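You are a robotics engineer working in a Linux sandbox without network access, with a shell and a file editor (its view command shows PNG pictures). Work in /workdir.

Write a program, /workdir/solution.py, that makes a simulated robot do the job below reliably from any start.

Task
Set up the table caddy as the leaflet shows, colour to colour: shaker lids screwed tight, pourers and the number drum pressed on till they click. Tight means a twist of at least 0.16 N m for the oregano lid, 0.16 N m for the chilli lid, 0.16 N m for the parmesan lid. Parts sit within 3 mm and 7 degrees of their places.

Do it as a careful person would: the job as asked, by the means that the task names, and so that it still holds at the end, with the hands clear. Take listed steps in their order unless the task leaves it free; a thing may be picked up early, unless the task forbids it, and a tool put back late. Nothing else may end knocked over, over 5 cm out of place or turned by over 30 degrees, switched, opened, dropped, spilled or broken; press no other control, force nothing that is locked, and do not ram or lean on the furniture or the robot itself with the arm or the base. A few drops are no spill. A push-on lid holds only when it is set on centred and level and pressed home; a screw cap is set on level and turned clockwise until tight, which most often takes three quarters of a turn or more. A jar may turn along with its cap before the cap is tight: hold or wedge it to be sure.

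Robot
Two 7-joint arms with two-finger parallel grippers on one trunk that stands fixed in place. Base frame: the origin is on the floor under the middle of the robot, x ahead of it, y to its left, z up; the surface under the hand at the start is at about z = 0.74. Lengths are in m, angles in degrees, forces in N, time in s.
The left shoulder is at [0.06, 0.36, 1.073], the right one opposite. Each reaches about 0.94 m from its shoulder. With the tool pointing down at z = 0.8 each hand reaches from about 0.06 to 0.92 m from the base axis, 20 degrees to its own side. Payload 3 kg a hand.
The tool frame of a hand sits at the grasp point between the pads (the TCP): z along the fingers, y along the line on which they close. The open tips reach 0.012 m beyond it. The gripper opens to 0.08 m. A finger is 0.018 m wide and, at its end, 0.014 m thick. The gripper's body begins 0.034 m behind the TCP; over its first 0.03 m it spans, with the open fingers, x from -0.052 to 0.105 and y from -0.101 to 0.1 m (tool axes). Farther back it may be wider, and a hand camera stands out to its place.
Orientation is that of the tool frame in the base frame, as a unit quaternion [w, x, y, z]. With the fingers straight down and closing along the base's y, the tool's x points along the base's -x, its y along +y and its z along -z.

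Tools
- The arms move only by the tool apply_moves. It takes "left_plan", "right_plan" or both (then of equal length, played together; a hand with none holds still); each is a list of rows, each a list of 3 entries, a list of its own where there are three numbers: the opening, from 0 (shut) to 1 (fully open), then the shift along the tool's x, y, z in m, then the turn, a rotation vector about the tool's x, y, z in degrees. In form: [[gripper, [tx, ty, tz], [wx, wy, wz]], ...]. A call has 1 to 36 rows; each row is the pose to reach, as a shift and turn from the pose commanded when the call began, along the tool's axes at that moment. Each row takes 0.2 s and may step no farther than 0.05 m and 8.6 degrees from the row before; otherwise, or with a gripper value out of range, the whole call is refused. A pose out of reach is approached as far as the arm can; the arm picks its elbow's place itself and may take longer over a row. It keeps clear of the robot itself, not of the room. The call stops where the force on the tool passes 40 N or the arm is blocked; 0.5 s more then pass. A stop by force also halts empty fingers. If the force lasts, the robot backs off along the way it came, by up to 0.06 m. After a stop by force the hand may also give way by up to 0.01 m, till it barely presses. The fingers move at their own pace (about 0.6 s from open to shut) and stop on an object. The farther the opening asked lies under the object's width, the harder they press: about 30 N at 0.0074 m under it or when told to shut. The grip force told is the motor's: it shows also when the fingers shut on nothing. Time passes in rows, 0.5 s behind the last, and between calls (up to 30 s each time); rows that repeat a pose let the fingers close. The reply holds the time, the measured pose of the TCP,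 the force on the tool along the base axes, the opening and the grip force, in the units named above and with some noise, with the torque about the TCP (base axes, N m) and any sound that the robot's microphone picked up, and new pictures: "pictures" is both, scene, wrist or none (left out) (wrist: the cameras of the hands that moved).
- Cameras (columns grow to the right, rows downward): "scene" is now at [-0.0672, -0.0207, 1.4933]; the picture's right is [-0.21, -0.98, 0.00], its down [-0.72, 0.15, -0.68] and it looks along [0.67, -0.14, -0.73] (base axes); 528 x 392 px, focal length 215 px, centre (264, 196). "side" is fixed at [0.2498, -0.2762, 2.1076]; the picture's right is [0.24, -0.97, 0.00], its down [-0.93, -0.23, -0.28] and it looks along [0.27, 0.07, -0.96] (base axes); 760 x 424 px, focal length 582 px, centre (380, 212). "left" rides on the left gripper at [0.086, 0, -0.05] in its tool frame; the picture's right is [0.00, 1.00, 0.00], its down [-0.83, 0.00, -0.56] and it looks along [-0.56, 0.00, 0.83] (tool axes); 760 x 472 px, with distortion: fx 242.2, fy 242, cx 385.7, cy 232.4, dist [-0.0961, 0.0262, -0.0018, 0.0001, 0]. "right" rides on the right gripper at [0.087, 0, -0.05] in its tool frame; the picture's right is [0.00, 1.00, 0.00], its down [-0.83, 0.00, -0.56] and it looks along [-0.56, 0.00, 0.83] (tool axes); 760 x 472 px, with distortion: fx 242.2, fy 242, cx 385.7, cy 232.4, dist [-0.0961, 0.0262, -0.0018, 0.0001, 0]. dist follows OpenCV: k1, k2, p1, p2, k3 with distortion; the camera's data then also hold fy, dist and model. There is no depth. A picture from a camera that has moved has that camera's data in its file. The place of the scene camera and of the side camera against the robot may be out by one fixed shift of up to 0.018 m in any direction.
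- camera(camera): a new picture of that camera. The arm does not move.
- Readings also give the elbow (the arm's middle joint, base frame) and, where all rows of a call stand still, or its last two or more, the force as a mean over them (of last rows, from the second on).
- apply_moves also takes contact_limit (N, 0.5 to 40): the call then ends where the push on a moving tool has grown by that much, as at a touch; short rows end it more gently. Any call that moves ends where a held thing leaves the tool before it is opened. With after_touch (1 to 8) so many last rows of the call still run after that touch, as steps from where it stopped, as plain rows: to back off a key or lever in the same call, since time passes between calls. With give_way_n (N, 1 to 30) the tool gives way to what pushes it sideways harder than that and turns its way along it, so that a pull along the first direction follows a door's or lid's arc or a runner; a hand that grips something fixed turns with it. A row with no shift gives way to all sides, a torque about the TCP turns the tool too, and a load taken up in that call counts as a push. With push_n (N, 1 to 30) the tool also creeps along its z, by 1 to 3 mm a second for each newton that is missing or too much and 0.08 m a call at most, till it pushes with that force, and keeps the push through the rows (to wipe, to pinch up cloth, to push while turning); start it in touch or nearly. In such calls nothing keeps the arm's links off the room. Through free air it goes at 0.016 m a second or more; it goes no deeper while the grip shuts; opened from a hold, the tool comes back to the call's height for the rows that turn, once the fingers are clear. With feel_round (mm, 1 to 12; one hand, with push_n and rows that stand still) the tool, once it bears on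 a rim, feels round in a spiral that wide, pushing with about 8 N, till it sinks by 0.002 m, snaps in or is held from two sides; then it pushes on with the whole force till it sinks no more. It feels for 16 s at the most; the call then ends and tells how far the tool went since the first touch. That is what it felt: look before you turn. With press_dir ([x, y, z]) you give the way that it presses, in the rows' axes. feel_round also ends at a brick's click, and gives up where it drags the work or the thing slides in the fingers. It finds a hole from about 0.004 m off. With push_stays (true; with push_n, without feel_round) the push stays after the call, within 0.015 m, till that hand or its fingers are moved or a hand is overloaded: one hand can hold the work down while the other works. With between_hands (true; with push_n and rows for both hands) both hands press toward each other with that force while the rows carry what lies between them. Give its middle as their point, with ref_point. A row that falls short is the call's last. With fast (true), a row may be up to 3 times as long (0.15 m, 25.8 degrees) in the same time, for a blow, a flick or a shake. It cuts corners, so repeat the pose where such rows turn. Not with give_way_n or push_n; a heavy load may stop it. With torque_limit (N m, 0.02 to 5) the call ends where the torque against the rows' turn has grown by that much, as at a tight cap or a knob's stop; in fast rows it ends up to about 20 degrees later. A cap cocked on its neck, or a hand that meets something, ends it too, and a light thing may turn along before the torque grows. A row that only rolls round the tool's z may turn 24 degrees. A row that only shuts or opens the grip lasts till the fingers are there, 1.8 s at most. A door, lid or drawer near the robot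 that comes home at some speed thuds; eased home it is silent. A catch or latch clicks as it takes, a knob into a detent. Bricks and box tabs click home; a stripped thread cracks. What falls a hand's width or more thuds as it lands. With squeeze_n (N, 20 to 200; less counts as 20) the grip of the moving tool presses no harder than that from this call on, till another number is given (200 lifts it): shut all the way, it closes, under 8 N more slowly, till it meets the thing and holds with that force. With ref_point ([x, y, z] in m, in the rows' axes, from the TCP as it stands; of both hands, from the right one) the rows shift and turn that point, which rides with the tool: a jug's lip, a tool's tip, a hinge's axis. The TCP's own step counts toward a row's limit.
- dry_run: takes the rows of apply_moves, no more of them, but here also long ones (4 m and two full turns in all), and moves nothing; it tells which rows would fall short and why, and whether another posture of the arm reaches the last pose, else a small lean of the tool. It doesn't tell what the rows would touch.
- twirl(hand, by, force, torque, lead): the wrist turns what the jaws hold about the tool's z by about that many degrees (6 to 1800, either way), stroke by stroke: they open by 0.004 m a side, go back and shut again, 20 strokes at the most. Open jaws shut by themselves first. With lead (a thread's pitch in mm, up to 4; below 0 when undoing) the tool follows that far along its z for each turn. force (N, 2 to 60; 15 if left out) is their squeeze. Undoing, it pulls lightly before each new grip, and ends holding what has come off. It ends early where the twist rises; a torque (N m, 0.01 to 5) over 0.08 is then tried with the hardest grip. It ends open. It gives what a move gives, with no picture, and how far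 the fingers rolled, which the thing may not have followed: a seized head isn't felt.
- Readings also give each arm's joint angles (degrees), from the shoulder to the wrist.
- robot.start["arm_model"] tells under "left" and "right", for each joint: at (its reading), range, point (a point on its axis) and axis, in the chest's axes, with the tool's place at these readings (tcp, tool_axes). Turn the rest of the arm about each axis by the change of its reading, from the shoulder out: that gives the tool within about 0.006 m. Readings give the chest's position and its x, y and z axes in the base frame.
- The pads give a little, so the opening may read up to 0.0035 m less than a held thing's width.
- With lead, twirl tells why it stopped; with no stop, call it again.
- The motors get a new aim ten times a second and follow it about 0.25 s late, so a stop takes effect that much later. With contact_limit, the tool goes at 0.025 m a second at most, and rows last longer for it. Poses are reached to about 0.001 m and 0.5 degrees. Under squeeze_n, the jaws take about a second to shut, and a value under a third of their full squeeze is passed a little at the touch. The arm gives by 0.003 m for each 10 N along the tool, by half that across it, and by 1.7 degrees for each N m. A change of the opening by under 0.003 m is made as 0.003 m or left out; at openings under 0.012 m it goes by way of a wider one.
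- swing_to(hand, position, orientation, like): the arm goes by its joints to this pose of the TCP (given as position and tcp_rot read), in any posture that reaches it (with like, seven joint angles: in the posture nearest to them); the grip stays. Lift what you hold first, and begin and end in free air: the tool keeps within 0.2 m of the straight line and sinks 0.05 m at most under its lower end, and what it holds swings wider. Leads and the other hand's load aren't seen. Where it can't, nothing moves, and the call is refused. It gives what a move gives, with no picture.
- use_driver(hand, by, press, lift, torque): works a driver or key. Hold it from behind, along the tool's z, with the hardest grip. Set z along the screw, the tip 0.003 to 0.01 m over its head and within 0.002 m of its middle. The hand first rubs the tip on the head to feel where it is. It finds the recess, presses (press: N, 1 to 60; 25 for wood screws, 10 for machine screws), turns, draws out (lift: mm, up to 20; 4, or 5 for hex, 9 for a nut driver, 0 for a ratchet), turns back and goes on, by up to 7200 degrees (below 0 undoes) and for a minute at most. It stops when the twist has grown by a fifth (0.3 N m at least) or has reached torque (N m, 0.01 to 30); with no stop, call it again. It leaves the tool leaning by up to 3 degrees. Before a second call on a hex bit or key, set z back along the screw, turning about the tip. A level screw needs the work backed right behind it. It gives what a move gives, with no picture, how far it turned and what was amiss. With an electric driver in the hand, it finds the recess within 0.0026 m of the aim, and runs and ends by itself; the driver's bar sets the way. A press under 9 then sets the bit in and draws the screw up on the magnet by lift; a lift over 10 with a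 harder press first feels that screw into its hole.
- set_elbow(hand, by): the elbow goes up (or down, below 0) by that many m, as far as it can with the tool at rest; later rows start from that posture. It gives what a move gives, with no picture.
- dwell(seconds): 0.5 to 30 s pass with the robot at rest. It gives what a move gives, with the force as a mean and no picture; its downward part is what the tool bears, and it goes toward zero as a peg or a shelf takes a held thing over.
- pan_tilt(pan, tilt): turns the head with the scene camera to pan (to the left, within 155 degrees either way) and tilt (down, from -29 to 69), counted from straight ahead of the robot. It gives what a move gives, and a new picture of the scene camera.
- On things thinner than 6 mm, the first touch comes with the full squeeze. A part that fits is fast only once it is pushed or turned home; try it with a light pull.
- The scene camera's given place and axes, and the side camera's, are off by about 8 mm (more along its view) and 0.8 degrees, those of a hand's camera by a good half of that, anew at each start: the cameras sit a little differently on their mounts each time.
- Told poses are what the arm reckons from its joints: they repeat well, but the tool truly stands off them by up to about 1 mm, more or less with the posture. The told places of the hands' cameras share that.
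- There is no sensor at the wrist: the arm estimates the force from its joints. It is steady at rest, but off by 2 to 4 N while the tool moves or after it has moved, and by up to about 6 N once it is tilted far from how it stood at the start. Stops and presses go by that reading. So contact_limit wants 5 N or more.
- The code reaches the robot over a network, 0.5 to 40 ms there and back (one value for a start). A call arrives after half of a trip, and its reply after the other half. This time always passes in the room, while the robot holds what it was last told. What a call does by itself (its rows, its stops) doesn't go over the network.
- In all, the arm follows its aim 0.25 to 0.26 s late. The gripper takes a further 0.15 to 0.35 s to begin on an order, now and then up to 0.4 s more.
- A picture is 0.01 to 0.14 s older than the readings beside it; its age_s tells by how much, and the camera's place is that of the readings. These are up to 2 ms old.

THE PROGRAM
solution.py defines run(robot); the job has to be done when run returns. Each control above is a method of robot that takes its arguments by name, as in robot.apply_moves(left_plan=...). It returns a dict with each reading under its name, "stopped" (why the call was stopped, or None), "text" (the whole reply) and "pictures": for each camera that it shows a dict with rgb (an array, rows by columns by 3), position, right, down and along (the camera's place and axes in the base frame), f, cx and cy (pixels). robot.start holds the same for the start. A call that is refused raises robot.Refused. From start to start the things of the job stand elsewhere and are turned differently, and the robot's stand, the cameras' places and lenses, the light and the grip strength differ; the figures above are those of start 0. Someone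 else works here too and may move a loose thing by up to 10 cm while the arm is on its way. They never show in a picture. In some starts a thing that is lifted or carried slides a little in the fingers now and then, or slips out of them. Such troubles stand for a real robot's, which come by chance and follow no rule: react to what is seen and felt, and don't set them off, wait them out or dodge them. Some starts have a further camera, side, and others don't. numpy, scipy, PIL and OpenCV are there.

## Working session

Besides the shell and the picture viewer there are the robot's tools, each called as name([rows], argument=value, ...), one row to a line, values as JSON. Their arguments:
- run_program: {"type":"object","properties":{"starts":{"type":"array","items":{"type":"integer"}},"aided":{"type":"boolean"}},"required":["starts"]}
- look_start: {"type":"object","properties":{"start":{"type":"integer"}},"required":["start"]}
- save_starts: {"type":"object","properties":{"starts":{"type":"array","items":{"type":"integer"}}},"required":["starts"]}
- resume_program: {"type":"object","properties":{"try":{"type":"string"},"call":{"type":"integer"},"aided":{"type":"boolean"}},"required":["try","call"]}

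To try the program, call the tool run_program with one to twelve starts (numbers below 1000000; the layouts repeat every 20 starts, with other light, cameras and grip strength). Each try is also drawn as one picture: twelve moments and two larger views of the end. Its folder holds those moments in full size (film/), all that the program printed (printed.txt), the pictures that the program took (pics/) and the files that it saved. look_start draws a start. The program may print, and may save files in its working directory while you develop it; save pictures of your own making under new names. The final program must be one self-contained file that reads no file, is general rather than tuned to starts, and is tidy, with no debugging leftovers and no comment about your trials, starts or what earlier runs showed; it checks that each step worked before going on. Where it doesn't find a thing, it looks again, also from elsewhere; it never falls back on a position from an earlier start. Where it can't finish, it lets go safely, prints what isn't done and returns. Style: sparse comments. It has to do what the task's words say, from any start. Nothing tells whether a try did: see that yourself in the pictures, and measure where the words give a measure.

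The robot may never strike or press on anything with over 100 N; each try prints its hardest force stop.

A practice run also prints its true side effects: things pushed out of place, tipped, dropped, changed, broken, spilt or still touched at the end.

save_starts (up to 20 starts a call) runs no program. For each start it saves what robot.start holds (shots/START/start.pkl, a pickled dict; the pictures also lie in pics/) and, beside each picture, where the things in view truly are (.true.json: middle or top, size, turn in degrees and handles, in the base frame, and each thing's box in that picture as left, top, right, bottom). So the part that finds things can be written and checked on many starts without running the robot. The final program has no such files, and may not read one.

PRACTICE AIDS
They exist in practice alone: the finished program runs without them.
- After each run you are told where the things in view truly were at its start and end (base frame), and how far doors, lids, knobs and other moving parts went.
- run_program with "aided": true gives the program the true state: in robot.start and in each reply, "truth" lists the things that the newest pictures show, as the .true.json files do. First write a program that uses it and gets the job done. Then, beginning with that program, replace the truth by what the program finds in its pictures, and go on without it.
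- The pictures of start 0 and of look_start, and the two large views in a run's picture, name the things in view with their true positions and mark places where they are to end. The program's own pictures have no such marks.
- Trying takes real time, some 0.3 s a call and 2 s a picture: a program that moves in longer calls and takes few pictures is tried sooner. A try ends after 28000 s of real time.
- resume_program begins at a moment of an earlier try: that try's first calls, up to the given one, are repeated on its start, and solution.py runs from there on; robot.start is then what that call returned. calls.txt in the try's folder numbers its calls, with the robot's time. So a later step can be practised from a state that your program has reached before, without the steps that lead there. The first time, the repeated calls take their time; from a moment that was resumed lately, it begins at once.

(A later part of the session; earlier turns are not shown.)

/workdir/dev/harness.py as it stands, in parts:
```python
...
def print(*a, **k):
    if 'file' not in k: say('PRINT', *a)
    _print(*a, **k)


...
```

```bash
cd /workdir && cat src/p4.py
```

```text
# ---------------------------------------------------------------- the scene

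LOAD_SIGMA = (0.004, 0.0006, 0.004, 0, 5, 0)


class Scene:
    """Where everything is, kept up to date from the wrist pictures."""

    def __init__(self):
        self.parts, self.caddy, self.leaflet = make_parts(), Caddy(), Leaflet()
        self.bodies = {body.name: body for body in (self.caddy, self.leaflet, *self.parts.values())}
        self.table = None

    def others(self, body):
        return [other for other in self.bodies.values() if other is not body and other.pose is not None]

    def goal(self, part):
        return self.bodies[part.base].pose @ part.seat

    def mask(self, body, views):
        """Hides whatever may stand in front of the body."""
        foot = carry(body.pose, body.key.corners())[:, 2].min()
        for view in views:
            eye = view.pose[:3, 3]
            reach = np.linalg.norm(body.centre() - eye) + body.radius
            view.hide([other for other in self.others(body) if np.linalg.norm(other.centre() - eye) < reach
                       and carry(other.pose, other.corners)[:, 2].max() > foot + 0.004 and other.name != body.on])

    def measure(self, body, views, sigma, **options):
        self.mask(body, views)
        return align(body, body.pose, views, sigma, **options)

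    def seek(self, body, views, **area):
        """The best resting pose of a body in the views, and its score."""
        return max((find(body, views, self.others(body), lying, self.table, **area) for lying in body.stances),
                   key=lambda item: item[0])

    def confirm(self, body, views):
        """Checks a loose body's place, and finds it nearby if it has been moved. Tells whether it was seen."""
        self.mask(body, views)
        matcher = Matcher(body, views, body.stance(tilt_of(body.pose) > 45))
        score, pose = matcher.settle(body.pose)
        if score < 0.4:
            other_score, other_pose = self.seek(body, views, centre=body.centre()[:2], reach=(0.15, 0.15))
            if other_score > score + 0.1:
                score, pose = other_score, other_pose
        if score >= 0.33:
            body.pose = pose
        return score >= 0.33

    def confirm_neighbours(self, spot, views, skip):
        for part in self.parts.values():
            if part.pose is not None and not part.placed and part is not skip and np.linalg.norm((part.centre() - spot)[:2]) < 0.2:
                self.mask(part, views)
                if np.mean([view.lookup(carry(part.pose, part.key.corners()))[2] for view in views]) > 0.8:
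                    self.confirm(part, views)

    def shift(self, body, pose):
        """Moves a body along with all that sits on it."""
        for part in self.parts.values():
            if part.placed and part.base == body.name:
                self.shift(part, pose @ inverse(body.pose) @ part.pose)
        body.pose = pose

    def track_caddy(self, views, doubt=0.003):
        fit = self.measure(self.caddy, views, (doubt, doubt, 0.0007, 0, 0, 300 * doubt), reaches=(8, 4, 2))
        if fit.share < 0.45 and fit.traced > 60:
            for view in views:
                view.hide([other for other in self.others(self.caddy) if not other.placed])
            pose = Matcher(self.caddy, views, self.caddy.stance(False)).search(self.caddy.pose, (0.05, 12), 6, 200)
            before = self.caddy.pose
            self.shift(self.caddy, pose)
            other = self.measure(self.caddy, views, (0.01, 0.01, 0.0007, 0, 0, 4), reaches=(14, 8, 4, 2))
            self.shift(self.caddy, before)
            fit = other if other.share > max(0.5, fit.share + 0.2) else fit
        if fit.share >= 0.45:
            fit.pose[2, 3] = np.clip(fit.pose[2, 3], TABLE - 0.0015, TABLE + 0.0015)
            self.shift(self.caddy, fit.pose)

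    def track_base(self, part, views):
        base = self.bodies[part.base]
        if base is not self.caddy:
            sigma = (0.0002, 0.0002, 0, 0.5, 0.5, 0) if base.kind == "post" else (0.0005, 0.0005, 0, 0, 0, 0)
            fit = self.measure(base, views, sigma, reaches=(4, 2))
            if fit.share > 0.4:
                base.pose = fit.pose

    def load_in_view(self, arm, view, guess, reaches):
        """Where the view shows the held part, in the tool frame."""
        arm.load.pose = view.hand @ guess
        fit = self.measure(arm.load, [view], LOAD_SIGMA, pivot=view.hand, reaches=reaches)
        return fit._replace(pose=inverse(view.hand) @ fit.pose)

    def track_load(self, arm, view):
        """Follows a slide of the held part by comparing the view with the one from when it was gripped."""
        part = arm.load
        fit = self.load_in_view(arm, view, arm.seen.pose, (3, 2))
        if fit.share < 0.8 * arm.seen.share:
            wide = self.load_in_view(arm, view, arm.seen.pose, (16, 10, 6, 3, 2))
            fit = wide if wide.share > fit.share + 0.1 else fit
        grasp = fit.pose @ inverse(arm.seen.pose) @ arm.grasp
        moved = np.linalg.norm(carry(grasp, part.corners) - carry(arm.grasp, part.corners), axis=1).max()
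        if moved > 0.0015 and fit.share > 0.6 * arm.seen.share:
            arm.grasp, arm.seen = grasp, fit
        part.pose = view.hand @ arm.grasp


# ---------------------------------------------------------------- the job

ORDER = [*(fill + " cruet" for fill in LIQUIDS), *(fill + " pourer" for fill in LIQUIDS), "napkin bundle",
         "number post", "number drum", "chilli shaker", "parmesan shaker", "oregano shaker",
         "chilli lid", "parmesan lid", "oregano lid", "toothpick dispenser"]
THREAD_TURN, THREAD_SINK = 540, 0.0044


class Outdated(Trouble):
    """Things aren't where they were when the move was planned."""


def probes(pitch_):
    """Offsets on a hexagonal grid, the likeliest first; the cameras judge x less well than y."""
    grid = np.array([(i + j / 2, j * 0.866, 0) for i in range(-5, 6) for j in range(-3, 4)])
    return pitch_ * grid[np.argsort(np.hypot(grid[:, 0] + 0.01, 1.6 * grid[:, 1]))][:25]


class Job:
    def __init__(self, robot):
        self.arms = [Arm(robot, "right"), Arm(robot, "left")]
        self.scene = Scene()
        self.planner = Planner(self.arms, self.scene.bodies)
        self.done = set()

    # Getting about

    def travel(self, arm, end, above=0.06):
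        """Takes the hand over the things to a pose straight above end."""
        if end is not arm.rest:
            for other in self.arms:
                if other is not arm:
                    self.park(other)
        route = self.planner.route(arm, Station(arm.pose, arm.joints), end, arm.load, arm.grasp, above)
        if not route:
            raise Trouble("no clear route")
        lift, stations = route
        if lift > 0.003:
            arm.move(up(lift) @ arm.aim, hold=0)
        for station in stations:
            arm.swing(station)

    def park(self, arm):
        if np.linalg.norm(arm.pose[:3, 3] - arm.rest.pose[:3, 3]) > 0.04:
            self.travel(arm, arm.rest, 0)

    def look_from(self, arm, poses):
        """The view from the easiest of these poses, or None."""
        costs, joints = self.planner.postures(arm, poses, self.planner.crowding(poses, arm.opening, None))
        for k in np.argsort(costs + 0.2 * np.linalg.norm(joints - arm.joints, axis=1))[:3]:
            station = Station(poses[k], joints[k])
            if costs[k] < IN_THE_WAY and self.planner.route(arm, Station(arm.pose, arm.joints), station, above=0):
                self.travel(arm, station, 0)
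                return arm.look()
        return None

    def look_at(self, arm, spot, headings, lean, distance):
        focus = carry(arm.camera.mount, np.array([[0, 0, distance]]))[0]
        return self.look_from(arm, frame(spot) @ tool(headings, lean) @ frame(-focus))

    # Finding things

    def survey(self):
        """Finds the caddy, calibrates each wrist camera on it, and then finds the parts."""
        scene, caddy, views = self.scene, self.scene.caddy, []
        clutter = scene.bodies["clutter"] = Body("clutter", [Solid(0, 0.13, a=0.45, b=0.7)])
        clutter.pose = frame((0.7, 0, TABLE))
        self.arms[1].swing(self.arms[1].rest)
        for arm in self.arms:
            side = arm.sign
            wide = [self.look_from(arm, (frame(spot) @ tool(heading, lean))[None]) for spot, heading, lean in (
                ((0.4, 0.3 * side, 1.05), 0, 0), ((0.58, 0.08 * side, 1.08), 0, -10), ((0.66, 0.38 * side, 1.06), -60 * side, 0))]
            wide = [view for view in wide if view]
            for view in wide:
                view.hide([])
            arm.camera.balance_on_table(wide)
            views += wide
            scene.table = table_top(views)
            if caddy.pose is None:
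                caddy.pose = find(caddy, views, [], False, scene.table)[1]
                if caddy.pose is None:
                    raise Trouble("the caddy can't be seen")
            self.find_leaflet(views)
            close = [self.look_at(arm, caddy.centre(), np.array([0, -12, 12]) + heading * side, lean, distance)
                     for heading, lean, distance in ((-30, -15, 0.27), (-100, -10, 0.28), (40, 0, 0.29), (-30, 15, 0.34))]
            close = [view for view in close if view]
            for view in close:
                view.hide([])
            fit = align(caddy, caddy.pose, close, (0.01, 0.01, 0.001, 0, 0, 3), reaches=(14, 10, 6, 3, 2), mount=(0.006,) * 3 + (0.6,) * 3)
            caddy.pose = fit.pose
            caddy.pose[2, 3] = TABLE
            views += close
        self.find_leaflet(views)
        del scene.bodies["clutter"]
        scores = {}
        for part in [*scene.parts.values()] * 2:
            if scores.get(part, 0) < 0.5:
                scores[part], part.pose = scene.seek(part, views)
        for part in sorted(scores, key=scores.get, reverse=True):
            if scores[part] < 0.4:
                self.hunt(part)

    def find_leaflet(self, views):
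        leaflet, caddy = self.scene.leaflet, self.scene.caddy
        for view in views:
            view.hide([caddy])
        behind = frame(caddy.pose[:3, 3] + (0.33, 0, 0), (0, 0, -90))
        leaflet.pose = Matcher(leaflet, views, leaflet.stance(False)).search(behind, (0.1, 12), 7, 200)

    def hunt(self, part):
        """Looks for a part from one place after another, beginning where it was last thought to be."""
        spots = [(x, y, TABLE) for x in (0.42, 0.68) for y in (-0.42, -0.15, 0.1, 0.35)]
        if part.pose is not None:
            last = np.r_[part.centre()[:2], TABLE]
            spots = [last] + sorted(spots, key=lambda spot: np.linalg.norm(spot - last))
        part.pose, views, best = None, [], (0.3, None)
        for spot in spots:
            for arm in sorted(self.arms, key=lambda arm: -arm.sign * spot[1]):
                view = self.look_at(arm, spot, np.arange(-90, 91, 30), 0, 0.32)
                if view:
                    views = views[-2:] + [view]
                    best = max(best, self.scene.seek(part, views), key=lambda item: item[0])
                    break
            if best[0] > 0.45:
                break
        part.pose = best[1]

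    # Handling

    def pick(self, part, plan):
        arm, scene = plan.arm, self.scene
        planned, grip = part.pose, inverse(part.pose) @ plan.start.pose
        lying = tilt_of(planned) > 45
        turning = 2 * (lying or part.turns > 0)
        opening = part.width + PICK_PLAY
        clear = carry(planned, part.key.corners() if lying else part.corners)[:, 2].max() + 0.02 - plan.start.pose[2, 3]
        self.travel(arm, plan.start, clear + 0.05)
        views = []
        for height in (None, clear):
            if height:
                arm.set_fingers(opening)
                arm.move(up(height) @ part.pose @ grip)
            views.append(arm.look())
            if not scene.confirm(part, views[-1:]):
                self.hunt(part)
                raise Outdated()
            scene.confirm_neighbours(part.centre(), views[-1:], part)
            if (np.linalg.norm(carry(part.pose, part.corners) - carry(planned, part.corners), axis=1).max() > 0.03
                    or self.planner.in_the_way(part.pose @ grip, opening, part)):
                raise Outdated()
        fit = scene.measure(part, views, (0.002, 0.002, 0.0005, 0, 0, turning), pivot=frame(part.centre()), reaches=(4, 2))
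        part.pose = fit.pose if fit.share > 0.35 else part.pose
        target = part.pose @ grip
        target[2, 3] = plan.start.pose[2, 3]
        if np.linalg.norm((target - arm.aim)[:2, 3]) > 0.003:
            arm.move(up(clear) @ target, hold=0)
        arm.move(target, step=0.005, contact_limit=12)
        arm.set_fingers(0)
        arm.move(arm.aim)
        if abs(arm.width - part.width) > 0.005:
            arm.set_fingers(opening)
            raise Trouble("the fingers didn't close on it")
        self.take_over(arm, part, grip)

    def take_over(self, arm, part, grip):
        """Works out how the part sits between the fingers that have just closed on it."""
        view = arm.look()
        held = inverse(view.hand) @ part.pose
        held[:3, :] = Rotation.align_vectors([(0, 1, 0)], [held[:3, :3] @ grip[:3, 1]])[0].as_matrix() @ held[:3, :]
        held[1, 3] -= (held @ grip)[1, 3]
        part.pose = view.hand @ held
        fit = self.scene.measure(part, [view], (0.0005, 0.0005, 0.0003, 0, 0, 0), reaches=(4, 2))
        arm.load, arm.grasp = part, inverse(view.hand) @ fit.pose
        arm.seen = self.scene.load_in_view(arm, view, arm.grasp, (3, 2))
        arm.seen = self.scene.load_in_view(arm, view, arm.seen.pose, (3, 2))

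    def check_load(self, arm):
        """Makes sure that the part is still held, and gives the view that shows how."""
        if arm.width < arm.load.width - 0.008:
            raise Trouble("it slipped out of the fingers")
        view = arm.look()
        self.scene.track_load(arm, view)
        return view

    def hand_for(self, arm, pose, near):
        """The hand's pose that brings the held part to pose, turned about its axis to come closest to near."""
        wish = inverse(pose) @ near @ arm.grasp
        angle = np.degrees(np.arctan2(wish[1, 0] - wish[0, 1], wish[0, 0] + wish[1, 1]))
        if arm.load.turns:
            angle = round(angle * arm.load.turns / 360) * 360 / arm.load.turns
        return pose @ spin(angle) @ inverse(arm.grasp)

    def lower(self, arm, target, step=0.003):
        """Goes down to just under target till it touches. Gives the height at which the hand then is over target."""
        goal = up(-0.003) @ target
        arm.follow(line(arm.aim, goal, step) + [goal], contact_limit=7)
        height = arm.pose[2, 3] - target[2, 3]
        arm.aim = up(height) @ target
        return height

    def release(self, arm, play, rise):
        part = arm.load
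        part.pose = arm.pose @ arm.grasp
        arm.load = arm.grasp = None
        arm.set_fingers(part.width + play)
        top = carry(part.pose, part.corners)[:, 2].max()
        arm.move(up(max(0, top - arm.pose[2, 3]) + rise) @ arm.aim)

    def set_down(self, plan, pose):
        """Puts the held part on the table."""
        arm, part = plan.arm, plan.arm.load
        self.travel(arm, plan.end)
        self.check_load(arm)
        target = self.hand_for(arm, pose, plan.end.pose)
        arm.move(up(0.012) @ target, hold=0)
        self.lower(arm, target)
        self.release(arm, PICK_PLAY, 0.03)
        part.pose = pose

    def seat(self, plan):
        """Puts the held part into or onto its base, trying neighbouring spots where it lands on the rim."""
        arm, part, scene = plan.arm, plan.arm.load, self.scene
        self.travel(arm, plan.end, part.entry + 0.05)
        views = [self.check_load(arm)]
        scene.track_caddy(views)
        arm.move(up(part.entry + 0.012) @ self.hand_for(arm, scene.goal(part), plan.end.pose))
        part.on = part.base
        for offset in probes(0.0006 if part.kind == "post" else 0.001):
            views.append(self.check_load(arm))
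            scene.track_caddy(views, 0.001)
            scene.track_base(part, views)
            views = []
            target = self.hand_for(arm, scene.goal(part), plan.end.pose)
            across = target[:3, 1] * (1, 1, 0)
            target = frame(offset[0] * np.cross((0, 0, 1), across) + offset[1] * across) @ target
            arm.move(up(part.entry + 0.004) @ target, hold=0)
            height = self.lower(arm, target)
            if part.kind in ("pourer", "drum"):
                if height < part.entry - 0.003 and self.press(arm):
                    break
            elif height < 0.45 * part.entry:
                break
            arm.move(up(part.entry + 0.01) @ target)
        else:
            raise Trouble("it won't go in")
        self.release(arm, RELEASE_PLAY, 0.02)
        part.pose, part.placed = scene.goal(part), True
        scene.caddy.empty.discard(part.name)

    def press(self, arm):
        """Pushes the held part straight down. Tells whether it clicked."""
        start = arm.aim
        for _ in range(2):
            if arm.clicked:
                return True
            arm.follow([start] * 8, push_n=26, press_dir=(-start[2, :3]).tolist())
            arm.aim = up(arm.pose[2, 3] - start[2, 3]) @ start
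        return arm.clicked

    def screw(self, lid):
        """Turns the lid with the fingertips on its top; their push keeps the shaker from turning along."""
        plan, angle = self.planner.stroke(lid)
        arm = plan.arm
        offset = inverse(frame(lid.pose[:3, 3])) @ plan.start.pose
        self.travel(arm, plan.start, 0.05)
        arm.set_fingers(TIP_OPENING)
        view = arm.look()
        self.scene.track_caddy([view])
        fit = self.scene.measure(lid, [view], (0.001, 0.001, 0, 0, 0, 0), reaches=(4, 2))
        lid.pose = fit.pose
        axis = frame(lid.pose[:3, 3])
        start, heights = axis @ offset, []
        arm.move(up(0.003) @ start)
        for _ in range(int(np.ceil((THREAD_TURN + 200) / angle))):
            turns = [axis @ spin(-part) @ offset for part in np.linspace(0, angle, 1 + int(np.ceil(angle / 8)))]
            base = arm.aim[2, 3] - start[2, 3]
            rows = [up(base) @ pose for pose in turns[:1] * 3 + turns + turns[-1:]]
            arm.follow(rows, push_n=30, press_dir=(-start[2, :3]).tolist())
            heights.append(arm.pose[2, 3])
            arm.aim = up(arm.pose[2, 3] - start[2, 3]) @ turns[-1]
            arm.move(up(0.016) @ arm.aim, step=0.008)
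            back = [up(arm.aim[2, 3] - start[2, 3]) @ pose for pose in turns[::-1][::3] + turns[:1]]
            arm.follow(back + [up(heights[-1] + 0.003 - start[2, 3]) @ start], fast=True)
        arm.move(up(0.03) @ start)
        lid.pose = up(-THREAD_SINK) @ lid.pose

    def install(self, part):
        scene, eager = self.scene, False
        for _ in range(8):
            try:
                if part.pose is None:
                    self.hunt(part)
                if part.pose is None:
                    raise Trouble("it can't be found")
                plan, final = self.planner.transfer(part, scene.goal(part), scene.table, eager)
                blockers = self.planner.in_the_way(plan.start.pose, part.width + PICK_PLAY, part)
                blockers += self.planner.in_the_way(plan.end.pose, part.width + RELEASE_PLAY, part)
                moved = blockers[0] if blockers else part
                if blockers:
                    plan = self.planner.aside(moved, scene.table, plan.start.pose[:3, 3])
                rest = plan.end.pose @ inverse(plan.start.pose) @ moved.pose
                self.pick(moved, plan)
                if blockers or not final:
                    self.set_down(plan, rest)
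                    eager |= not blockers
                    continue
                self.seat(plan)
                if part.kind == "lid":
                    self.screw(part)
                self.done.add(part.name)
                return
            except Outdated:
                continue
            except Trouble as trouble:
                print(f"{part.name}: {trouble}")
                self.recover()
                if part.placed:
                    return

    def recover(self):
        for arm in self.arms:
            part = arm.load
            if part:
                part.on = None
                if arm.width < part.width - 0.008:
                    part.pose = arm.pose @ arm.grasp
                    arm.load = arm.grasp = None
                    self.hunt(part)
                else:
                    raise Trouble("stuck")

    def run(self):
        self.survey()
        for name in ORDER:
            part = self.scene.parts[name]
            if part.base == self.scene.caddy.name or part.base in self.done:
                self.install(part)
        for arm in self.arms:
            self.park(arm)


def run(robot):
    job = Job(robot)
    try:
        job.run()
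    except Trouble as trouble:
        print(f"Stopped: {trouble}")
    missing = [name for name in ORDER if name not in job.done]
    print("Not done: " + ", ".join(missing) if missing else "The caddy is set up.")
```

```bash
cd /workdir && cat dev/build.py dev/harness.py dev/lg.py dev/mock.py dev/slides.py; ls runs; cat /tmp/v2.py
```

```text
import sys
src=''.join(open(f'/workdir/src/p{i}.py').read() for i in (1,2,3,4))
if len(sys.argv)>1 and sys.argv[1]=='final': open('/workdir/solution.py','w').write(src)
else:
    resume=sys.argv[2] if len(sys.argv)>2 and sys.argv[2]!='-' else None
    extra=sys.argv[3] if len(sys.argv)>3 else ''
    open('/workdir/solution.py','w').write(src+open('/workdir/dev/harness.py').read()+f'\nRESUME = {resume!r}\n'+extra+'\n')


# ================= dev harness =================
import pickle, time, traceback, os
np.set_printoptions(precision=1, suppress=True, linewidth=220)
H = dict(log=[], looks=[], truth={}, n=0, t=0, job=None, phase='')


def say(*a):
    with open('dev.txt', 'a') as f: print(f"[{H['n']} {H['t']:.0f}s]", *a, file=f)


_print = print
def print(*a, **k):
    if 'file' not in k: say('PRINT', *a)
    _print(*a, **k)


class Rec:
    def __init__(s, robot):
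        s.__dict__.update(robot=robot, start=robot.start, Refused=robot.Refused)
        for t in robot.start.get('truth', []): H['truth'][t['name']] = t

    def __getattr__(s, n):
        if n.startswith('__'): raise AttributeError(n)
        def f(**kw):
            H['n'] += 1
            try: r = getattr(s.robot, n)(**kw)
            except s.Refused as e:
                say('REFUSED', n, e); H['n'] -= 1; raise
            H['t'] = r.get('time_s', H['t'])
            for t in r.get('truth', []): H['truth'][t['name']] = dict(t, n=H['n'])
            H['log'].append((H['n'], n, kw, {k: v for k, v in r.items() if k != 'pictures'}))
            if n != 'camera':
                extra = [l for l in r['text'].split('\n') if not l.startswith(('left_', 'right_', 'chest', 'head', 'time_s', 'left joints', 'right joints', 'pictures')) and 'changed by as much' not in l]
                extra = [l for l in extra if 'stops so far' not in l]
                if extra: say('   >', n, ' | '.join(extra)[:260])
            return r
        return f


def terr(body, pose=None):
    t = H['truth'].get(body.name)
    pose = body.pose if pose is None else pose
    if not t or pose is None: return '?'
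    d = (carry(pose, np.array([[0, 0, body.height / 2]]))[0] - t['centre']) * 1e3
    return f"{d} tilt {tilt_of(pose):.1f}/{t['tilt']}" + ('' if H['n'] - t.get('n', 0) < 2 else ' (old)')


def wrap(cls, name, before=None, after=None):
    old = getattr(cls, name)
    def new(self, *a, **k):
        if before: before(self, *a, **k)
        r = old(self, *a, **k)
        if after: after(self, r, *a, **k)
        return r
    setattr(cls, name, new)


def snap(arm, view):
    sc = H['job'].scene
    H['looks'].append(dict(n=H['n'], side=arm.side, hand=view.hand.copy(), opening=view.opening, mount=arm.camera.mount.copy(), phase=H['phase'],
        balance=arm.camera.balance, poses={k: None if b.pose is None else b.pose.copy() for k, b in sc.bodies.items()}, load=arm.load and arm.load.name, grasp=arm.grasp,
        placed=[k for k, b in sc.bodies.items() if b.placed], truth=dict(H['truth']), table=sc.table))


def phase(label):
    def f(self, *a, **k): H['phase'] = label
    return f


def lean_of(p): return np.degrees(np.arctan2(-p[2, 0], -p[2, 2]))
def head_of(p): return np.degrees(np.arctan2(-p[0, 1], p[1, 1]))


def checkpoint(job, part):
    say('=====', part.name)
    keep = [(a.robot, a.camera.palette) for a in job.arms]
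    for a in job.arms: a.robot = a.camera.palette = None
    try:
        import io
        class P(pickle.Pickler):
            def persistent_id(s, o): return o.__name__ if isinstance(o, type) and globals().get(o.__name__) is o and o.__module__ == Job.__module__ else None
        with open(f"state_{H['n']}.pkl", 'wb') as f: P(f).dump(job)
    except Exception as e: say('no checkpoint', e)
    for a, k in zip(job.arms, keep): a.robot, a.camera.palette = k


def restore(path, robot):
    class U(pickle.Unpickler):
        def persistent_load(s, n): return globals()[n]
    job = U(open(path, 'rb')).load()
    cube = np.stack(np.meshgrid(*[np.arange(64) * 4 + 1.5] * 3, indexing="ij"), -1).reshape(-1, 3)
    for a in job.arms:
        a.robot = robot; a.camera.palette = (255 * classify(cube, a.camera.balance)).astype(np.uint8)
    fresh = make_parts()
    for k, p in job.scene.parts.items():
        keep = {x: getattr(p, x) for x in ('pose', 'placed', 'on') if hasattr(p, x)}
        p.__dict__.update(fresh[k].__dict__); p.__dict__.update(keep)
    return job


def after_lower(job, h, arm, target, *a, **k):
    p = arm.load; T = H['truth']; s = ''
    if p and p.name in T and p.base in T:
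        b = T[p.base]; g = carry(frame(b['centre'], (0, 0, b['yaw'])), p.seat[None, :3, 3])[0]
        d = (np.array(T[p.name]['centre']) - g) * 1e3; y = target[:3, 1]
        s = f"true off x {d @ np.cross((0, 0, 1), y):.1f} y {d @ y:.1f} z {T[p.name]['centre'][2]} tilt {T[p.name]['tilt']}"
    say(f'  lower h={h * 1e3:.1f}', 'stop' if arm.stopped else 'free', 'dev', (arm.pose - target)[:2, 3] * 1e3, 'F', arm.force, s)


def instrument():
    wrap(Arm, 'look', after=lambda arm, v: snap(arm, v))
    wrap(Job, 'install', before=checkpoint)
    wrap(Job, 'survey', after=lambda j, r: say('survey', '; '.join(f"{''.join(w[:2] for w in k.split())} {terr(b).split(' tilt')[0]}" for k, b in j.scene.bodies.items())))
    wrap(Job, 'hunt', before=lambda j, p: (say('HUNT', p.name), phase('hunt')(j)), after=lambda j, r, p: say(' hunted', terr(p)))
    wrap(Job, 'pick', before=lambda j, p, pl: (phase('pick ' + p.name)(j), say(f' pick {p.name} {pl.arm.side} cost {pl.cost:.1f} lean {lean_of(pl.start.pose):.0f}>{lean_of(pl.end.pose):.0f} head {head_of(pl.start.pose):.0f}>{head_of(pl.end.pose):.0f}')))
    wrap(Job, 'take_over', before=lambda j, a, p, g: (phase('closed ' + p.name)(j), say(f'  closed w={a.width}', terr(p))), after=lambda j, r, a, p, g: say('  grasp', terr(p, a.pose @ a.grasp), f'seen {a.seen.share:.2f}/{a.seen.traced}', steps_of(a.seen.pose @ inverse(a.grasp)) * ([1e3] * 3 + [1] * 3)))
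    wrap(Job, 'seat', before=lambda j, pl: phase('seat ' + pl.arm.load.name)(j))
    wrap(Job, 'set_down', before=lambda j, pl, *a: (phase('down ' + pl.arm.load.name)(j), say('  set down')))
    wrap(Job, 'screw', before=lambda j, p: phase('screw ' + p.name)(j), after=lambda j, r, p: say('  screwed', H['truth'].get(p.name, {}).get('centre')))
    wrap(Scene, 'load_in_view', after=lambda s, f, a, v, g, r: a.seen is not None and H['phase'][:6] != 'closed' and say(f'   load {f.share:.2f}/{f.traced}', steps_of(f.pose @ inverse(a.seen.pose)) * ([1e3] * 3 + [1] * 3), terr(a.load, v.hand @ a.grasp)))
    wrap(Scene, 'measure', after=lambda s, f, b, v, *a, **k: H['phase'][:4] in ('seat', 'scre') and all(b is not x.load for x in H['job'].arms) and say(f'   {b.kind} {f.share:.2f}/{f.traced} moved', (f.pose - b.pose)[:3, 3] * 1e3, terr(b, f.pose)))
    wrap(Job, 'lower', after=after_lower)
    wrap(Job, 'press', after=lambda j, r, a, *x: say('  press', r, a.force, H['truth'].get(a.load.name, {}).get('centre'), 'est', terr(a.load, a.pose @ a.grasp)))
    wrap(Arm, 'follow', after=lambda a, r, *x, **k: 'push_n' in k and H['phase'][:4] == 'scre' and say('   stroke z', a.pose[2, 3], a.force, [(t['centre'], t['yaw']) for t in (H['truth'].get(H['phase'][6:]), H['truth'].get(H['phase'][6:-3] + 'shaker')) if t]))
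    wrap(Job, 'release', after=lambda j, r, a, *x: say('  released'))
    old = Job.__init__
    def init(self, robot):
        old(self, robot); H['job'] = self
        if RESUME:
            self.__dict__.update(restore(RESUME, robot).__dict__)
            self.survey = lambda: None
            install = self.install
            self.install = lambda p: None if p.name in self.done else install(p)
    Job.__init__ = init


real_run = run


def run(robot):
    instrument(); t0 = time.process_time()
    if RESUME: H['n'] = int(RESUME.split('_')[-1][:-4])
    try: real_run(Rec(robot))
    except Exception: traceback.print_exc(file=__import__('sys').stdout)
    finally:
        say('cpu', round(time.process_time() - t0))
        pickle.dump(dict(log=H['log'], looks=H['looks']), open('log.pkl', 'wb'))
import os; os.environ['OPENBLAS_NUM_THREADS']='1'
import sys,pickle,time,json,glob
exec(''.join(open(f'/workdir/src/p{i}.py').read() for i in (1,2,3,4)))
np.set_printoptions(precision=3,suppress=True,linewidth=220)
from PIL import Image
import functools
@functools.lru_cache(4)
def L(run): return pickle.load(open(f'/workdir/runs/{run}/log.pkl','rb'))
def qpose(r,h):
    q=r[h+'_tcp_rot']; return frame(r[h+'_position'],Rotation.from_quat([*q[1:],q[0]]).as_rotvec(degrees=True))
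def lean_of(p): return np.degrees(np.arctan2(-p[2,0],-p[2,2]))
def head_of(p): return np.degrees(np.arctan2(-p[0,1],p[1,1]))
def calls(run,a,b,names=()):
    for n,name,kw,r in L(run)['log']:
        if a<=n<=b:
            h=kw.get('hand') or kw.get('camera') or ('left' if 'left_plan' in kw else 'right')
            s=f'{n} {name} {h} '
            if name=='apply_moves':
                rows=kw[h+'_plan']; s+=f"{len(rows)} rows last {rows[-1][0]:.2f} {np.array(rows[-1][1])} {np.array(rows[-1][2]).round(1)} { {k:v for k,v in kw.items() if 'plan' not in k and k!='press_dir'} }"
            if h+'_position' in r:
                p=qpose(r,h); s+=f" -> {p[:3,3]} lean {lean_of(p):.0f} head {head_of(p):.0f} w {r[h+'_gripper_width']} F {r[h+'_contact_force']} q {np.array(r[h+'_joint angles']).round()} {str(r.get('stopped') or '')[:40]}"
            for t in r.get('truth',[]):
                if any(x in t['name'] for x in names): s+=f"\n        {t['name']} {t['centre']} yaw {t['yaw']} tilt {t['tilt']}"
            print(s)
def rebuild(run,n):
    """The view of call n and the scene as it was believed to be then."""
    looks=L(run)['looks']; i=next(i for i,x in enumerate(looks) if x['n']==n); k=looks[i]
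    f=sorted((x for x in glob.glob(f'/workdir/runs/{run}/pics/*.png') if '/000_' not in x),key=lambda x:int(x.split('/')[-1].split('_')[0]))[i]; assert k['side'] in f
    pic=json.load(open(f[:-3]+'json')); pic['rgb']=np.array(Image.open(f).convert('RGB'))
    cam=Camera(pic,k['hand']); cam.mount=k['mount'].copy(); cam.balance=k['balance']
    if cam.balance is not None:
        cube=np.stack(np.meshgrid(*[np.arange(64)*4+1.5]*3,indexing='ij'),-1).reshape(-1,3); cam.palette=(255*classify(cube,cam.balance)).astype(np.uint8)
    v=View(cam,pic,k['hand'][:3,3],k['opening']); v.hand=k['hand'].copy()
    sc=Scene(); sc.table=k['table']
    for name,b in sc.bodies.items():
        b.pose=k['poses'].get(name); b.placed=name in k['placed']
        if b.placed: b.on=b.base; sc.caddy.empty.discard(name)
    if k['load']: sc.bodies[k['load']].pose=v.hand@k['grasp']
    return v,sc,k
def draw(view,bodies,mask=True,zoom=1,box=None,edges=0):
    im=view.rgb.copy()
    if mask: im[view.clear==0]//=2
    x0,y0,x1,y1=box or (0,0,760,472)
    im=cv2.resize(im[y0:y1,x0:x1],None,fx=zoom,fy=zoom,interpolation=cv2.INTER_CUBIC)
    def dot(u,c):
        if abs(u).max()<2000: cv2.circle(im,(int(round((u[0]-x0+.5)*zoom-.5)),int(round((u[1]-y0+.5)*zoom-.5))),int(zoom>2),c,-1)
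    for b in bodies:
        if b.pose is None: continue
        for piece in b.outline(carry(inverse(b.pose),view.pose[:3,3])[0]):
            for u in view.project(carry(b.pose,piece[1])): dot(u,(0,255,255))
        if edges:
            for u in trace(b,b.pose,view,edges)[1]: dot(u,(255,0,0))
    return im
def sheet(ims,name='/workdir/v/a.png',cols=2):
    ims=list(ims)
    while len(ims)%cols: ims.append(np.zeros_like(ims[0]))
    cv2.imwrite(name,np.vstack([np.hstack(ims[i:i+cols]) for i in range(0,len(ims),cols)])[...,::-1])
if len(sys.argv)>3 and sys.argv[0].endswith('lg.py'): calls(sys.argv[1],int(sys.argv[2]),int(sys.argv[3]),sys.argv[4:])
def survey_views(run):
    looks=[k for k in L(run)['looks'] if k['phase']=='']; cams={}; views=[]
    later=L(run)['looks'][len(looks):]
    for k in looks:
        v,sc,_=rebuild(run,k['n']); h=k['side']
        if h not in cams:
            last=[x for x in L(run)['looks'] if x['side']==h][-1]; cam=cams[h]=v.camera; cam.mount=last['mount'].copy(); cam.balance=last['balance']
            cube=np.stack(np.meshgrid(*[np.arange(64)*4+1.5]*3,indexing='ij'),-1).reshape(-1,3); cam.palette=(255*classify(cube,cam.balance)).astype(np.uint8)
        v.camera=cams[h]; views.append(v)
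    sc=Scene(); k=later[0]; sc.table=k['table']; sc.caddy.pose=k['poses']['table caddy']; sc.leaflet.pose=k['poses']['leaflet']
    return views,sc,looks[-1]['truth']
exec(open('/workdir/dev/tp.py').read()); exec(open('/workdir/src/p4.py').read())
class Mock:
    class Refused(Exception): pass
    def __init__(s,st):
        s.start=st; s.t=0; s.calls=0; s.pics=0; s.a={h:Arm(Fake(st),h) for h in('left','right')}; s.worst=(1,None); s.job=None
    def reply(s,stop=None,text=''):
        s.calls+=1; r={'stopped':stop,'text':text,'time_s':s.t}
        for h,a in s.a.items():
            x,y,z,w=Rotation.from_matrix(a.pose[:3,:3]).as_quat()
            r.update({h+'_position':a.pose[:3,3].tolist(),h+'_tcp_rot':[w,x,y,z],h+'_joint angles':np.degrees(a.joints),h+'_gripper_width':a.width,h+'_contact_force':[0,0,0]})
        return r
    def apply_moves(s,left_plan=None,right_plan=None,**o):
        h='left' if left_plan else 'right'; a=s.a[h]; rows=left_plan or right_plan; p0=a.pose; prev=np.eye(4); assert len(rows)<=36; k=3 if o.get('fast') else 1; text='heard: click' if 'push_n' in o else ''
        me=next(x for x in s.job.arms if x.side==h)
        for g,t,w in rows:
            assert 0<=g<=1
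            f=frame(t,w); d=steps_of(inverse(prev)@f); assert np.linalg.norm(d[:3])<=.05*k and np.linalg.norm(d[3:])<=8.6*k,d; prev=f
            a.pose=p0@f; q,ok=a.chain.solve(a.pose[None],a.joints[None]); a.joints=q[0]; s.t+=max(.2,np.linalg.norm(d[:3])/.025*('contact_limit' in o))
            if not ok[0]: print('  unreachable row',s.cur.name,np.degrees(q[0]).round())
            w=max(g*.08,s.cur.width if g==0 else 0)
            if abs(w-a.width)>.001: s.t+=.8
            a.width=w
            if s.cur:
                gap=s.job.planner.gaps(carry(a.pose[None],hand_points(a.width)),[s.cur,me.load])
                for b,v in gap.items():
                    if v[0]<s.worst[0] and b.name!=s.cur.base: s.worst=(float(v[0].round(4)),s.cur.name,b.name)
        s.t+=.5
        return s.reply(text=text)
    def swing_to(s,hand,position,orientation,like):
        a=s.a[hand]; w,x,y,z=orientation; a.pose=frame(position,Rotation.from_quat([x,y,z,w]).as_rotvec(degrees=True)); a.joints=np.radians(like); s.t+=2; return s.reply()
    def camera(s,camera): s.pics+=1; return {'pictures':s.start['pictures']}
def align(body,pose,views,sigma,**k): return Fit(pose.copy(),100,1,None)
class View:
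    def __init__(s,camera,picture,position,opening): s.hand=M.a['left' if picture is M.start['pictures']['left'] else 'right'].pose.copy(); s.pose=s.hand@camera.mount
Scene.mask=lambda *a: None; Scene.confirm=lambda *a: True; Scene.confirm_neighbours=lambda *a: None
def survey(j):
    arms,B,top=world(S); j.scene.table=top
    for k,b in j.scene.bodies.items(): b.pose=B[k].pose
    j.arms[1].swing(j.arms[1].rest)
Job.survey=survey
old=Job.pick
def pick(j,p,pl): M.cur=p; M.picks+=1; old(j,p,pl)
Job.pick=pick
if __name__=='__main__':
  for S in map(int,sys.argv[1:]):
    M=Mock(pickle.load(open(f'/workdir/shots/{S}/start.pkl','rb'))); M.cur=None; M.picks=0; t0=time.time()
    j=M.job=Job(M); j.run(); print(S,'missing',[n for n in ORDER if n not in j.done],f'{M.t:.0f}s calls {M.calls} pics {M.pics} picks {M.picks} worst',M.worst,f'cpu {time.time()-t0:.0f}',flush=True)
exec(open('/workdir/dev/lg.py').read())
for run in sorted(os.listdir('/workdir/runs')):
    if run[:3] not in sys.argv[1:] or not os.path.exists(f'/workdir/runs/{run}/log.pkl'): continue
    log=L(run)['log']; last={}; held={}
    for n,name,kw,r in log:
        T={t['name']:t for t in r.get('truth',[])}
        for k,t in T.items():
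            c=np.array(t['centre'])
            if k in last and k not in [v[0] for v in held.values()]:
                if np.linalg.norm(c-last[k][0])>.006 and last[k][0][2]<.81 and c[2]<.81: print(run,n,'MOVED',k,last[k][0],c,'tilt',t['tilt'],name)
            last[k]=c,n
        if name=='camera': continue
        for h in('left','right'):
            p=qpose(r,h); w=r[h+'_gripper_width']
            if r[h+'_grip_force']>8 and T:
                if h not in held:
                    k=min(T,key=lambda k:np.linalg.norm(T[k]['centre']-p[:3,3]+(0,0,.05*('cruet' in k)+.03*('sha' in k)))); held[h]=[k,None]
                k=held[h][0]
                if k in T:
                    loc=carry(inverse(p),np.array([T[k]['centre']]))[0]
                    if held[h][1] is not None and np.linalg.norm(loc-held[h][1])>.0025 and 'contact_limit' not in kw and 'push_n' not in kw and not prevc: print(run,n,'SLID',k,(loc-held[h][1])*1e3,'tilt',T[k]['tilt'],'w',w,name,'z',p[2,3].round(3))
                    held[h][1]=loc
            else: held.pop(h,None)
        prevc='contact_limit' in kw or 'push_n' in kw
        for l in r['text'].split('\n'):
            if 'left the tool' in l or 'heard' in l and 'snap' not in l: print(run,n,l[:150])
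002_start4
003_start4
004_start0
005_start12
005_start17
006_start17
007_start17
008_start17
009_start17
010_start17
011_start17
012_start1
012_start11
012_start13
012_start16
012_start18
012_start19
012_start2
012_start3
012_start4
012_start6
012_start8
012_start9
014_start0
014_start13
014_start17
014_start4
014_start7
015_start0
015_start13
015_start17
015_start2
015_start4
015_start9
016_start0
exec(open('/workdir/dev/lg.py').read())
old=Matcher.settle; REC=[]
def settle(self,pose):
    turning = 4 if self.body.turns or tilt_of(pose) > 45 else 0
    fit = align(self.body, pose, self.views, (0.004, 0.004, 0, 0, 0, turning), frame(carry(pose, self.body.heart)[0]), reaches=(6, 3))
    r=self.rate(fit.pose[None])[0][0]; sh=(fit.close+5)/(fit.traced+10); c=carry(fit.pose,np.array([[0,0,self.body.height/2]]))[0]; d=np.linalg.norm(c[:2]-T[self.body.name]['centre'][:2])
    REC.append((self.body.kind,r,sh,d,run,self.body.name)); return r*(.5+.5*sh),fit.pose
Matcher.settle=settle
for run in sys.argv[1:]:
    views,sc,T=survey_views(run); out=run; t0=time.time()
    for p in sc.parts.values():
        s,p.pose=sc.seek(p,views); d=np.linalg.norm(p.centre()[:2]-T[p.name]['centre'][:2])*1e3 if p.pose is not None else 999
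        out+=f" {''.join(w[:2] for w in p.name.split())} {s:.2f}"+(f'({d:.0f}!)' if d>4 else '')
    print(out,'%.1f'%(time.time()-t0))
    for p in sc.parts.values():
        keep=p.pose; p.pose=None; find(p,views,[sc.caddy,sc.leaflet],p.lying,sc.table); p.pose=keep
pickle.dump(REC,open('/tmp/rec.pkl','wb'))
for kind in sorted({r[0] for r in REC}):
    R=np.array([r[1:4] for r in REC if r[0]==kind]); t=R[R[:,2]<.004]; f=R[R[:,2]>.04]
    q=lambda a:np.percentile(a,[0,10,50,90,100]).round(2) if len(a) else None
    print(kind,'true rate',q(t[:,0]),'share',q(t[:,1]),'| false rate',q(f[:,0]),'share',q(f[:,1]))
```

View /workdir/start0/pics/000_scene.png

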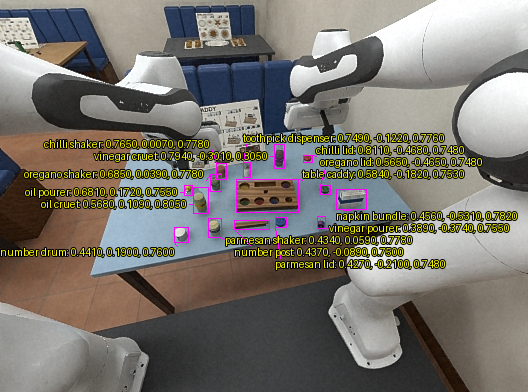

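```bash
cd /workdir && cat > /tmp/sc.py <<'E'
import pickle,numpy as np
REC=pickle.load(open('/tmp/rec.pkl','rb'))
np.set_printoptions(precision=2,suppress=True,linewidth=200)
q=lambda a:np.percentile(a,[0,10,50,90,100]).round(2) if len(a) else None
for kind in sorted({r[0] for r in REC}):
    R=np.array([r[1:4] for r in REC if r[0]==kind]); t=R[R[:,2]<.004]; f=R[R[:,2]>.04]
    print(kind,len(t),len(f),'true rate',q(t[:,0]),'share',q(t[:,1]),'| false rate',q(f[:,0]),'share',q(f[:,1]))
    for nm,F in (('sqrt(r*s)',lambda a:np.sqrt(a[:,0]*a[:,1])),('r*sqrt(s)',lambda a:a[:,0]*np.sqrt(a[:,1]))):
        print('     ',nm,q(F(t)),q(F(f)))
E
python3 /tmp/sc.py; cat dev/tp.py
```

```text
bundle 21 84 true rate [0.86 0.86 0.96 0.99 1.  ] share [0.48 0.56 0.72 0.82 0.92] | false rate [0.31 0.36 0.42 0.47 0.95] share [0.   0.01 0.02 0.05 0.74]
      sqrt(r*s) [0.68 0.72 0.83 0.9  0.96] [0.04 0.05 0.09 0.16 0.84]
      r*sqrt(s) [0.67 0.67 0.82 0.9  0.96] [0.03 0.03 0.05 0.11 0.82]
cruet 50 41 true rate [0.78 0.81 0.92 0.97 0.98] share [0.25 0.4  0.6  0.7  0.75] | false rate [0.4  0.43 0.5  0.56 0.59] share [0.02 0.02 0.04 0.06 0.1 ]
      sqrt(r*s) [0.48 0.58 0.73 0.8  0.85] [0.11 0.11 0.15 0.17 0.22]
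      r*sqrt(s) [0.45 0.51 0.69 0.79 0.85] [0.07 0.08 0.1  0.12 0.15]
dispenser 22 154 true rate [0.76 0.94 0.99 1.   1.  ] share [0.36 0.42 0.56 0.6  0.62] | false rate [0.49 0.79 0.87 0.91 0.92] share [0.02 0.04 0.05 0.16 0.29]
      sqrt(r*s) [0.53 0.63 0.75 0.77 0.78] [0.12 0.18 0.22 0.35 0.47]
      r*sqrt(s) [0.46 0.61 0.74 0.77 0.78] [0.1  0.16 0.2  0.31 0.41]
drum 22 154 true rate [0.78 0.8  0.88 0.93 0.94] share [0.38 0.42 0.49 0.64 0.68] | false rate [0.56 0.69 0.84 0.88 0.91] share [0.01 0.04 0.07 0.22 0.42]
      sqrt(r*s) [0.58 0.59 0.67 0.76 0.8 ] [0.11 0.17 0.23 0.43 0.62]
      r*sqrt(s) [0.52 0.55 0.63 0.73 0.77] [0.1  0.16 0.21 0.41 0.59]
lid 66 102 true rate [0.5  0.8  0.95 0.98 1.  ] share [0.36 0.42 0.55 0.7  0.73] | false rate [0.26 0.41 0.82 0.86 0.89] share [0.03 0.06 0.16 0.23 0.28]
      sqrt(r*s) [0.42 0.62 0.72 0.82 0.84] [0.12 0.15 0.35 0.44 0.48]
      r*sqrt(s) [0.3  0.56 0.71 0.82 0.82] [0.07 0.09 0.32 0.41 0.44]
post 27 239 true rate [0.61 0.67 0.72 0.76 0.77] share [0.31 0.32 0.45 0.68 0.7 ] | false rate [0.2  0.28 0.37 0.51 0.65] share [0.01 0.02 0.1  0.37 0.5 ]
      sqrt(r*s) [0.46 0.46 0.57 0.7  0.7 ] [0.05 0.1  0.19 0.37 0.52]
      r*sqrt(s) [0.36 0.38 0.5  0.59 0.6 ] [0.03 0.06 0.12 0.23 0.39]
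pourer 44 82 true rate [0.77 0.79 0.87 0.92 0.94] share [0.38 0.46 0.61 0.72 0.78] | false rate [0.35 0.41 0.62 0.8  0.85] share [0.02 0.05 0.09 0.12 0.17]
      sqrt(r*s) [0.55 0.61 0.73 0.81 0.84] [0.1  0.15 0.23 0.28 0.37]
      r*sqrt(s) [0.49 0.54 0.68 0.77 0.8 ] [0.06 0.09 0.18 0.25 0.32]
shaker 61 166 true rate [0.57 0.73 0.81 0.92 0.93] share [0.2  0.25 0.38 0.52 0.62] | false rate [0.45 0.61 0.84 0.95 0.96] share [0.01 0.01 0.02 0.13 0.28]
      sqrt(r*s) [0.37 0.43 0.56 0.7  0.76] [0.08 0.11 0.13 0.32 0.48]
      r*sqrt(s) [0.28 0.35 0.5  0.66 0.74] [0.06 0.09 0.12 0.29 0.44]
import os; os.environ['OPENBLAS_NUM_THREADS']='1'
import sys,pickle,time,json,glob
exec(''.join(open(f'/workdir/src/p{i}.py').read() for i in (1,2,3)))
np.set_printoptions(precision=3,suppress=True,linewidth=200)
def truth(s):
    T={}
    for k in (s%20,s%20+20):
        for f in glob.glob(f'/workdir/shots/{k}/pics/*.true.json'):
            d=json.load(open(f))
            for t in (d if isinstance(d,list) else d['things']): T[t['name']]=t
    return T
def tpose(t,body):
    c=np.array(t['centre']); yaw=t['yaw']+(180 if body.kind=='post' else 0)
    R=spin(yaw)@pitch(90) if t['tilt']>80 else spin(yaw)
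    return frame(c)@R@up(-body.height/2)
class Fake:
    def __init__(s,st): s.start=st
ORDER=["oil cruet","vinegar cruet","oil pourer","vinegar pourer","napkin bundle","number post","number drum","oregano shaker","chilli shaker","parmesan shaker","oregano lid","chilli lid","parmesan lid","toothpick dispenser"]
def world(s):
    T=truth(s); st=pickle.load(open(f'/workdir/shots/{s}/start.pkl','rb')); arms=[Arm(Fake(st),h) for h in('left','right')]
    parts=make_parts(); c=Caddy(); c.pose=tpose(T[c.name],c); lf=Leaflet(); lf.pose,top=pickle.load(open('/workdir/dev/leaflets.pkl','rb'))[s%20]
    for p in parts.values(): p.pose=tpose(T[p.name],p); p.pose[2,3]=p.stance(p.lying)[2,3]
    for a in arms:
        a.pose=a.aim=frame((.3,a.sign*.48,1.12))@tool(0,0); a.joints=a.chain.solve(a.pose[None])[0][0]
    return arms,{**parts,c.name:c,lf.name:lf},top
def lean_of(p): return np.degrees(np.arctan2(-p[2,0],-p[2,2]))
def head_of(p): return np.degrees(np.arctan2(-p[0,1],p[1,1]))
```

```bash
cd /workdir && grep -h -E "stroke z|screwed|=====.*lid|>" runs/015_start17/dev.txt | tail -42 | cut -c1-170; cat /tmp/feas.py
```

```text
[357 506s]    stroke z 0.8436 [-4.4  2.6 27.1] [([0.522, -0.038, 0.821], 5.0), ([0.521, -0.038, 0.786], 96.0)]
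[360 512s]    stroke z 0.8436 [-5.5  0.8 30.4] [([0.522, -0.037, 0.821], -13.0), ([0.522, -0.037, 0.786], 77.0)]
[363 516s]   screwed [0.521, -0.038, 0.821]
[363 516s] ===== oregano lid
[363 516s]  pick oregano lid right cost 0.7 lean 10>10 head -60>-39
[389 552s]    stroke z 0.847 [-8.5 -9.4 30.5] [([0.52, 0.095, 0.824], 19.0), ([0.519, 0.094, 0.786], -48.0)]
[392 559s]    stroke z 0.8462 [-5.7 -8.6 29. ] [([0.52, 0.095, 0.824], -71.0), ([0.519, 0.095, 0.786], -49.0)]
[395 566s]    stroke z 0.8454 [-6.2 -8.1 29.3] [([0.52, 0.095, 0.823], -161.0), ([0.519, 0.095, 0.786], -50.0)]
[398 573s]    stroke z 0.8447 [-8.  -7.3 29.1] [([0.52, 0.095, 0.822], 110.0), ([0.52, 0.095, 0.786], -51.0)]
[401 580s]    stroke z 0.8438 [-6.1 -7.8 27.8] [([0.52, 0.095, 0.821], 20.0), ([0.52, 0.095, 0.786], -52.0)]
[404 587s]    stroke z 0.8431 [-5.2 -5.5 29.9] [([0.52, 0.096, 0.82], -70.0), ([0.52, 0.095, 0.786], -54.0)]
[407 594s]    > apply_moves stops so far: 1, the hardest at 40 N | stopped in row 17 (right hand): the force on the tool passed its limit at 40 N (the readings are from a
[407 594s]    stroke z 0.8432 [0.7 0.4 1.7] [([0.519, 0.095, 0.821], -101.0), ([0.519, 0.095, 0.786], -78.0)]
[408 595s]    > apply_moves stops so far: 1, the hardest at 40 N
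[409 597s]    > apply_moves stops so far: 1, the hardest at 40 N
[410 601s]    > apply_moves stops so far: 1, the hardest at 40 N
[410 601s]    stroke z 0.8429 [  0.  -15.7  31. ] [([0.519, 0.098, 0.821], -149.0), ([0.519, 0.097, 0.786], -126.0)]
[411 602s]    > apply_moves stops so far: 1, the hardest at 40 N
[412 604s]    > apply_moves stops so far: 1, the hardest at 40 N
[413 609s]    > apply_moves stops so far: 1, the hardest at 40 N
[413 609s]    stroke z 0.8436 [ -2.6 -13.5  32.1] [([0.52, 0.099, 0.821], 162.0), ([0.52, 0.097, 0.786], -175.0)]
[414 610s]    > apply_moves stops so far: 1, the hardest at 40 N
[415 612s]    > apply_moves stops so far: 1, the hardest at 40 N
[416 613s]    > apply_moves stops so far: 1, the hardest at 40 N
[416 613s]   screwed [0.519, 0.096, 0.821]
[416 613s]  pick toothpick dispenser right cost 1.4 lean 10>10 head 40>51
[417 614s]    > apply_moves stops so far: 1, the hardest at 40 N
[418 616s]    > swing_to stops so far: 1, the hardest at 40 N
[420 618s]    > apply_moves stops so far: 1, the hardest at 40 N
[421 619s]    > apply_moves stops so far: 1, the hardest at 40 N
[423 621s]    > apply_moves stops so far: 1, the hardest at 40 N
[424 623s]    > apply_moves stops so far: 1, the hardest at 40 N
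[425 624s]    > apply_moves stops so far: 1, the hardest at 40 N
[427 625s]    > apply_moves stops so far: 1, the hardest at 40 N
[428 626s]    > swing_to stops so far: 1, the hardest at 40 N
[430 627s]    > apply_moves stops so far: 1, the hardest at 40 N
[432 628s]    > apply_moves stops so far: 1, the hardest at 40 N
[433 631s]    > apply_moves stops so far: 1, the hardest at 40 N
[434 632s]    > apply_moves stops so far: 1, the hardest at 40 N
[435 633s]    > apply_moves stops so far: 1, the hardest at 40 N
[436 634s]    > apply_moves stops so far: 1, the hardest at 40 N
[437 636s]    > swing_to stops so far: 1, the hardest at 40 N
exec(open('/workdir/dev/tp.py').read()); exec(open('/workdir/src/p4.py').read())
def feas(s,shift=(0,0),turn=0):
    arms,B,top=world(s); P=Planner(arms,B); c=B['table caddy']; c.pose=frame((*shift,0))@c.pose@spin(turn)
    for n in ORDER: B[n].pose=None
    out=''
    for n in ORDER:
        p=B[n]; goal=B[p.base].pose@p.seat
        if p.kind not in('cruet',):
            h=P.holds(p,goal,RELEASE_PLAY); out+=' '+''.join(w[:2] for w in n.split())+' %.0f'%min(h[a][0].min() for a in arms)
        p.pose=goal; p.placed=True
        if p.kind=='lid':
            try: pl,ang=P.stroke(p); out+=f'/{ang}'
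            except Trouble: out+='/--'
    return out,c
if len(sys.argv)==1:
  for s in range(20):
    o,c=feas(s); print(s,c.pose[:2,3],'%4.0f'%np.degrees(np.arctan2(c.pose[1,0],c.pose[0,0])),o,flush=True)
else:
  for s in map(int,sys.argv[1:]):
    for sh in ((-.02,0),(-.045,0),(-.03,.03),(-.03,-.03)):
        for t in(-25,0,25): print(s,sh,t,feas(s,sh,t)[0],flush=True)
```

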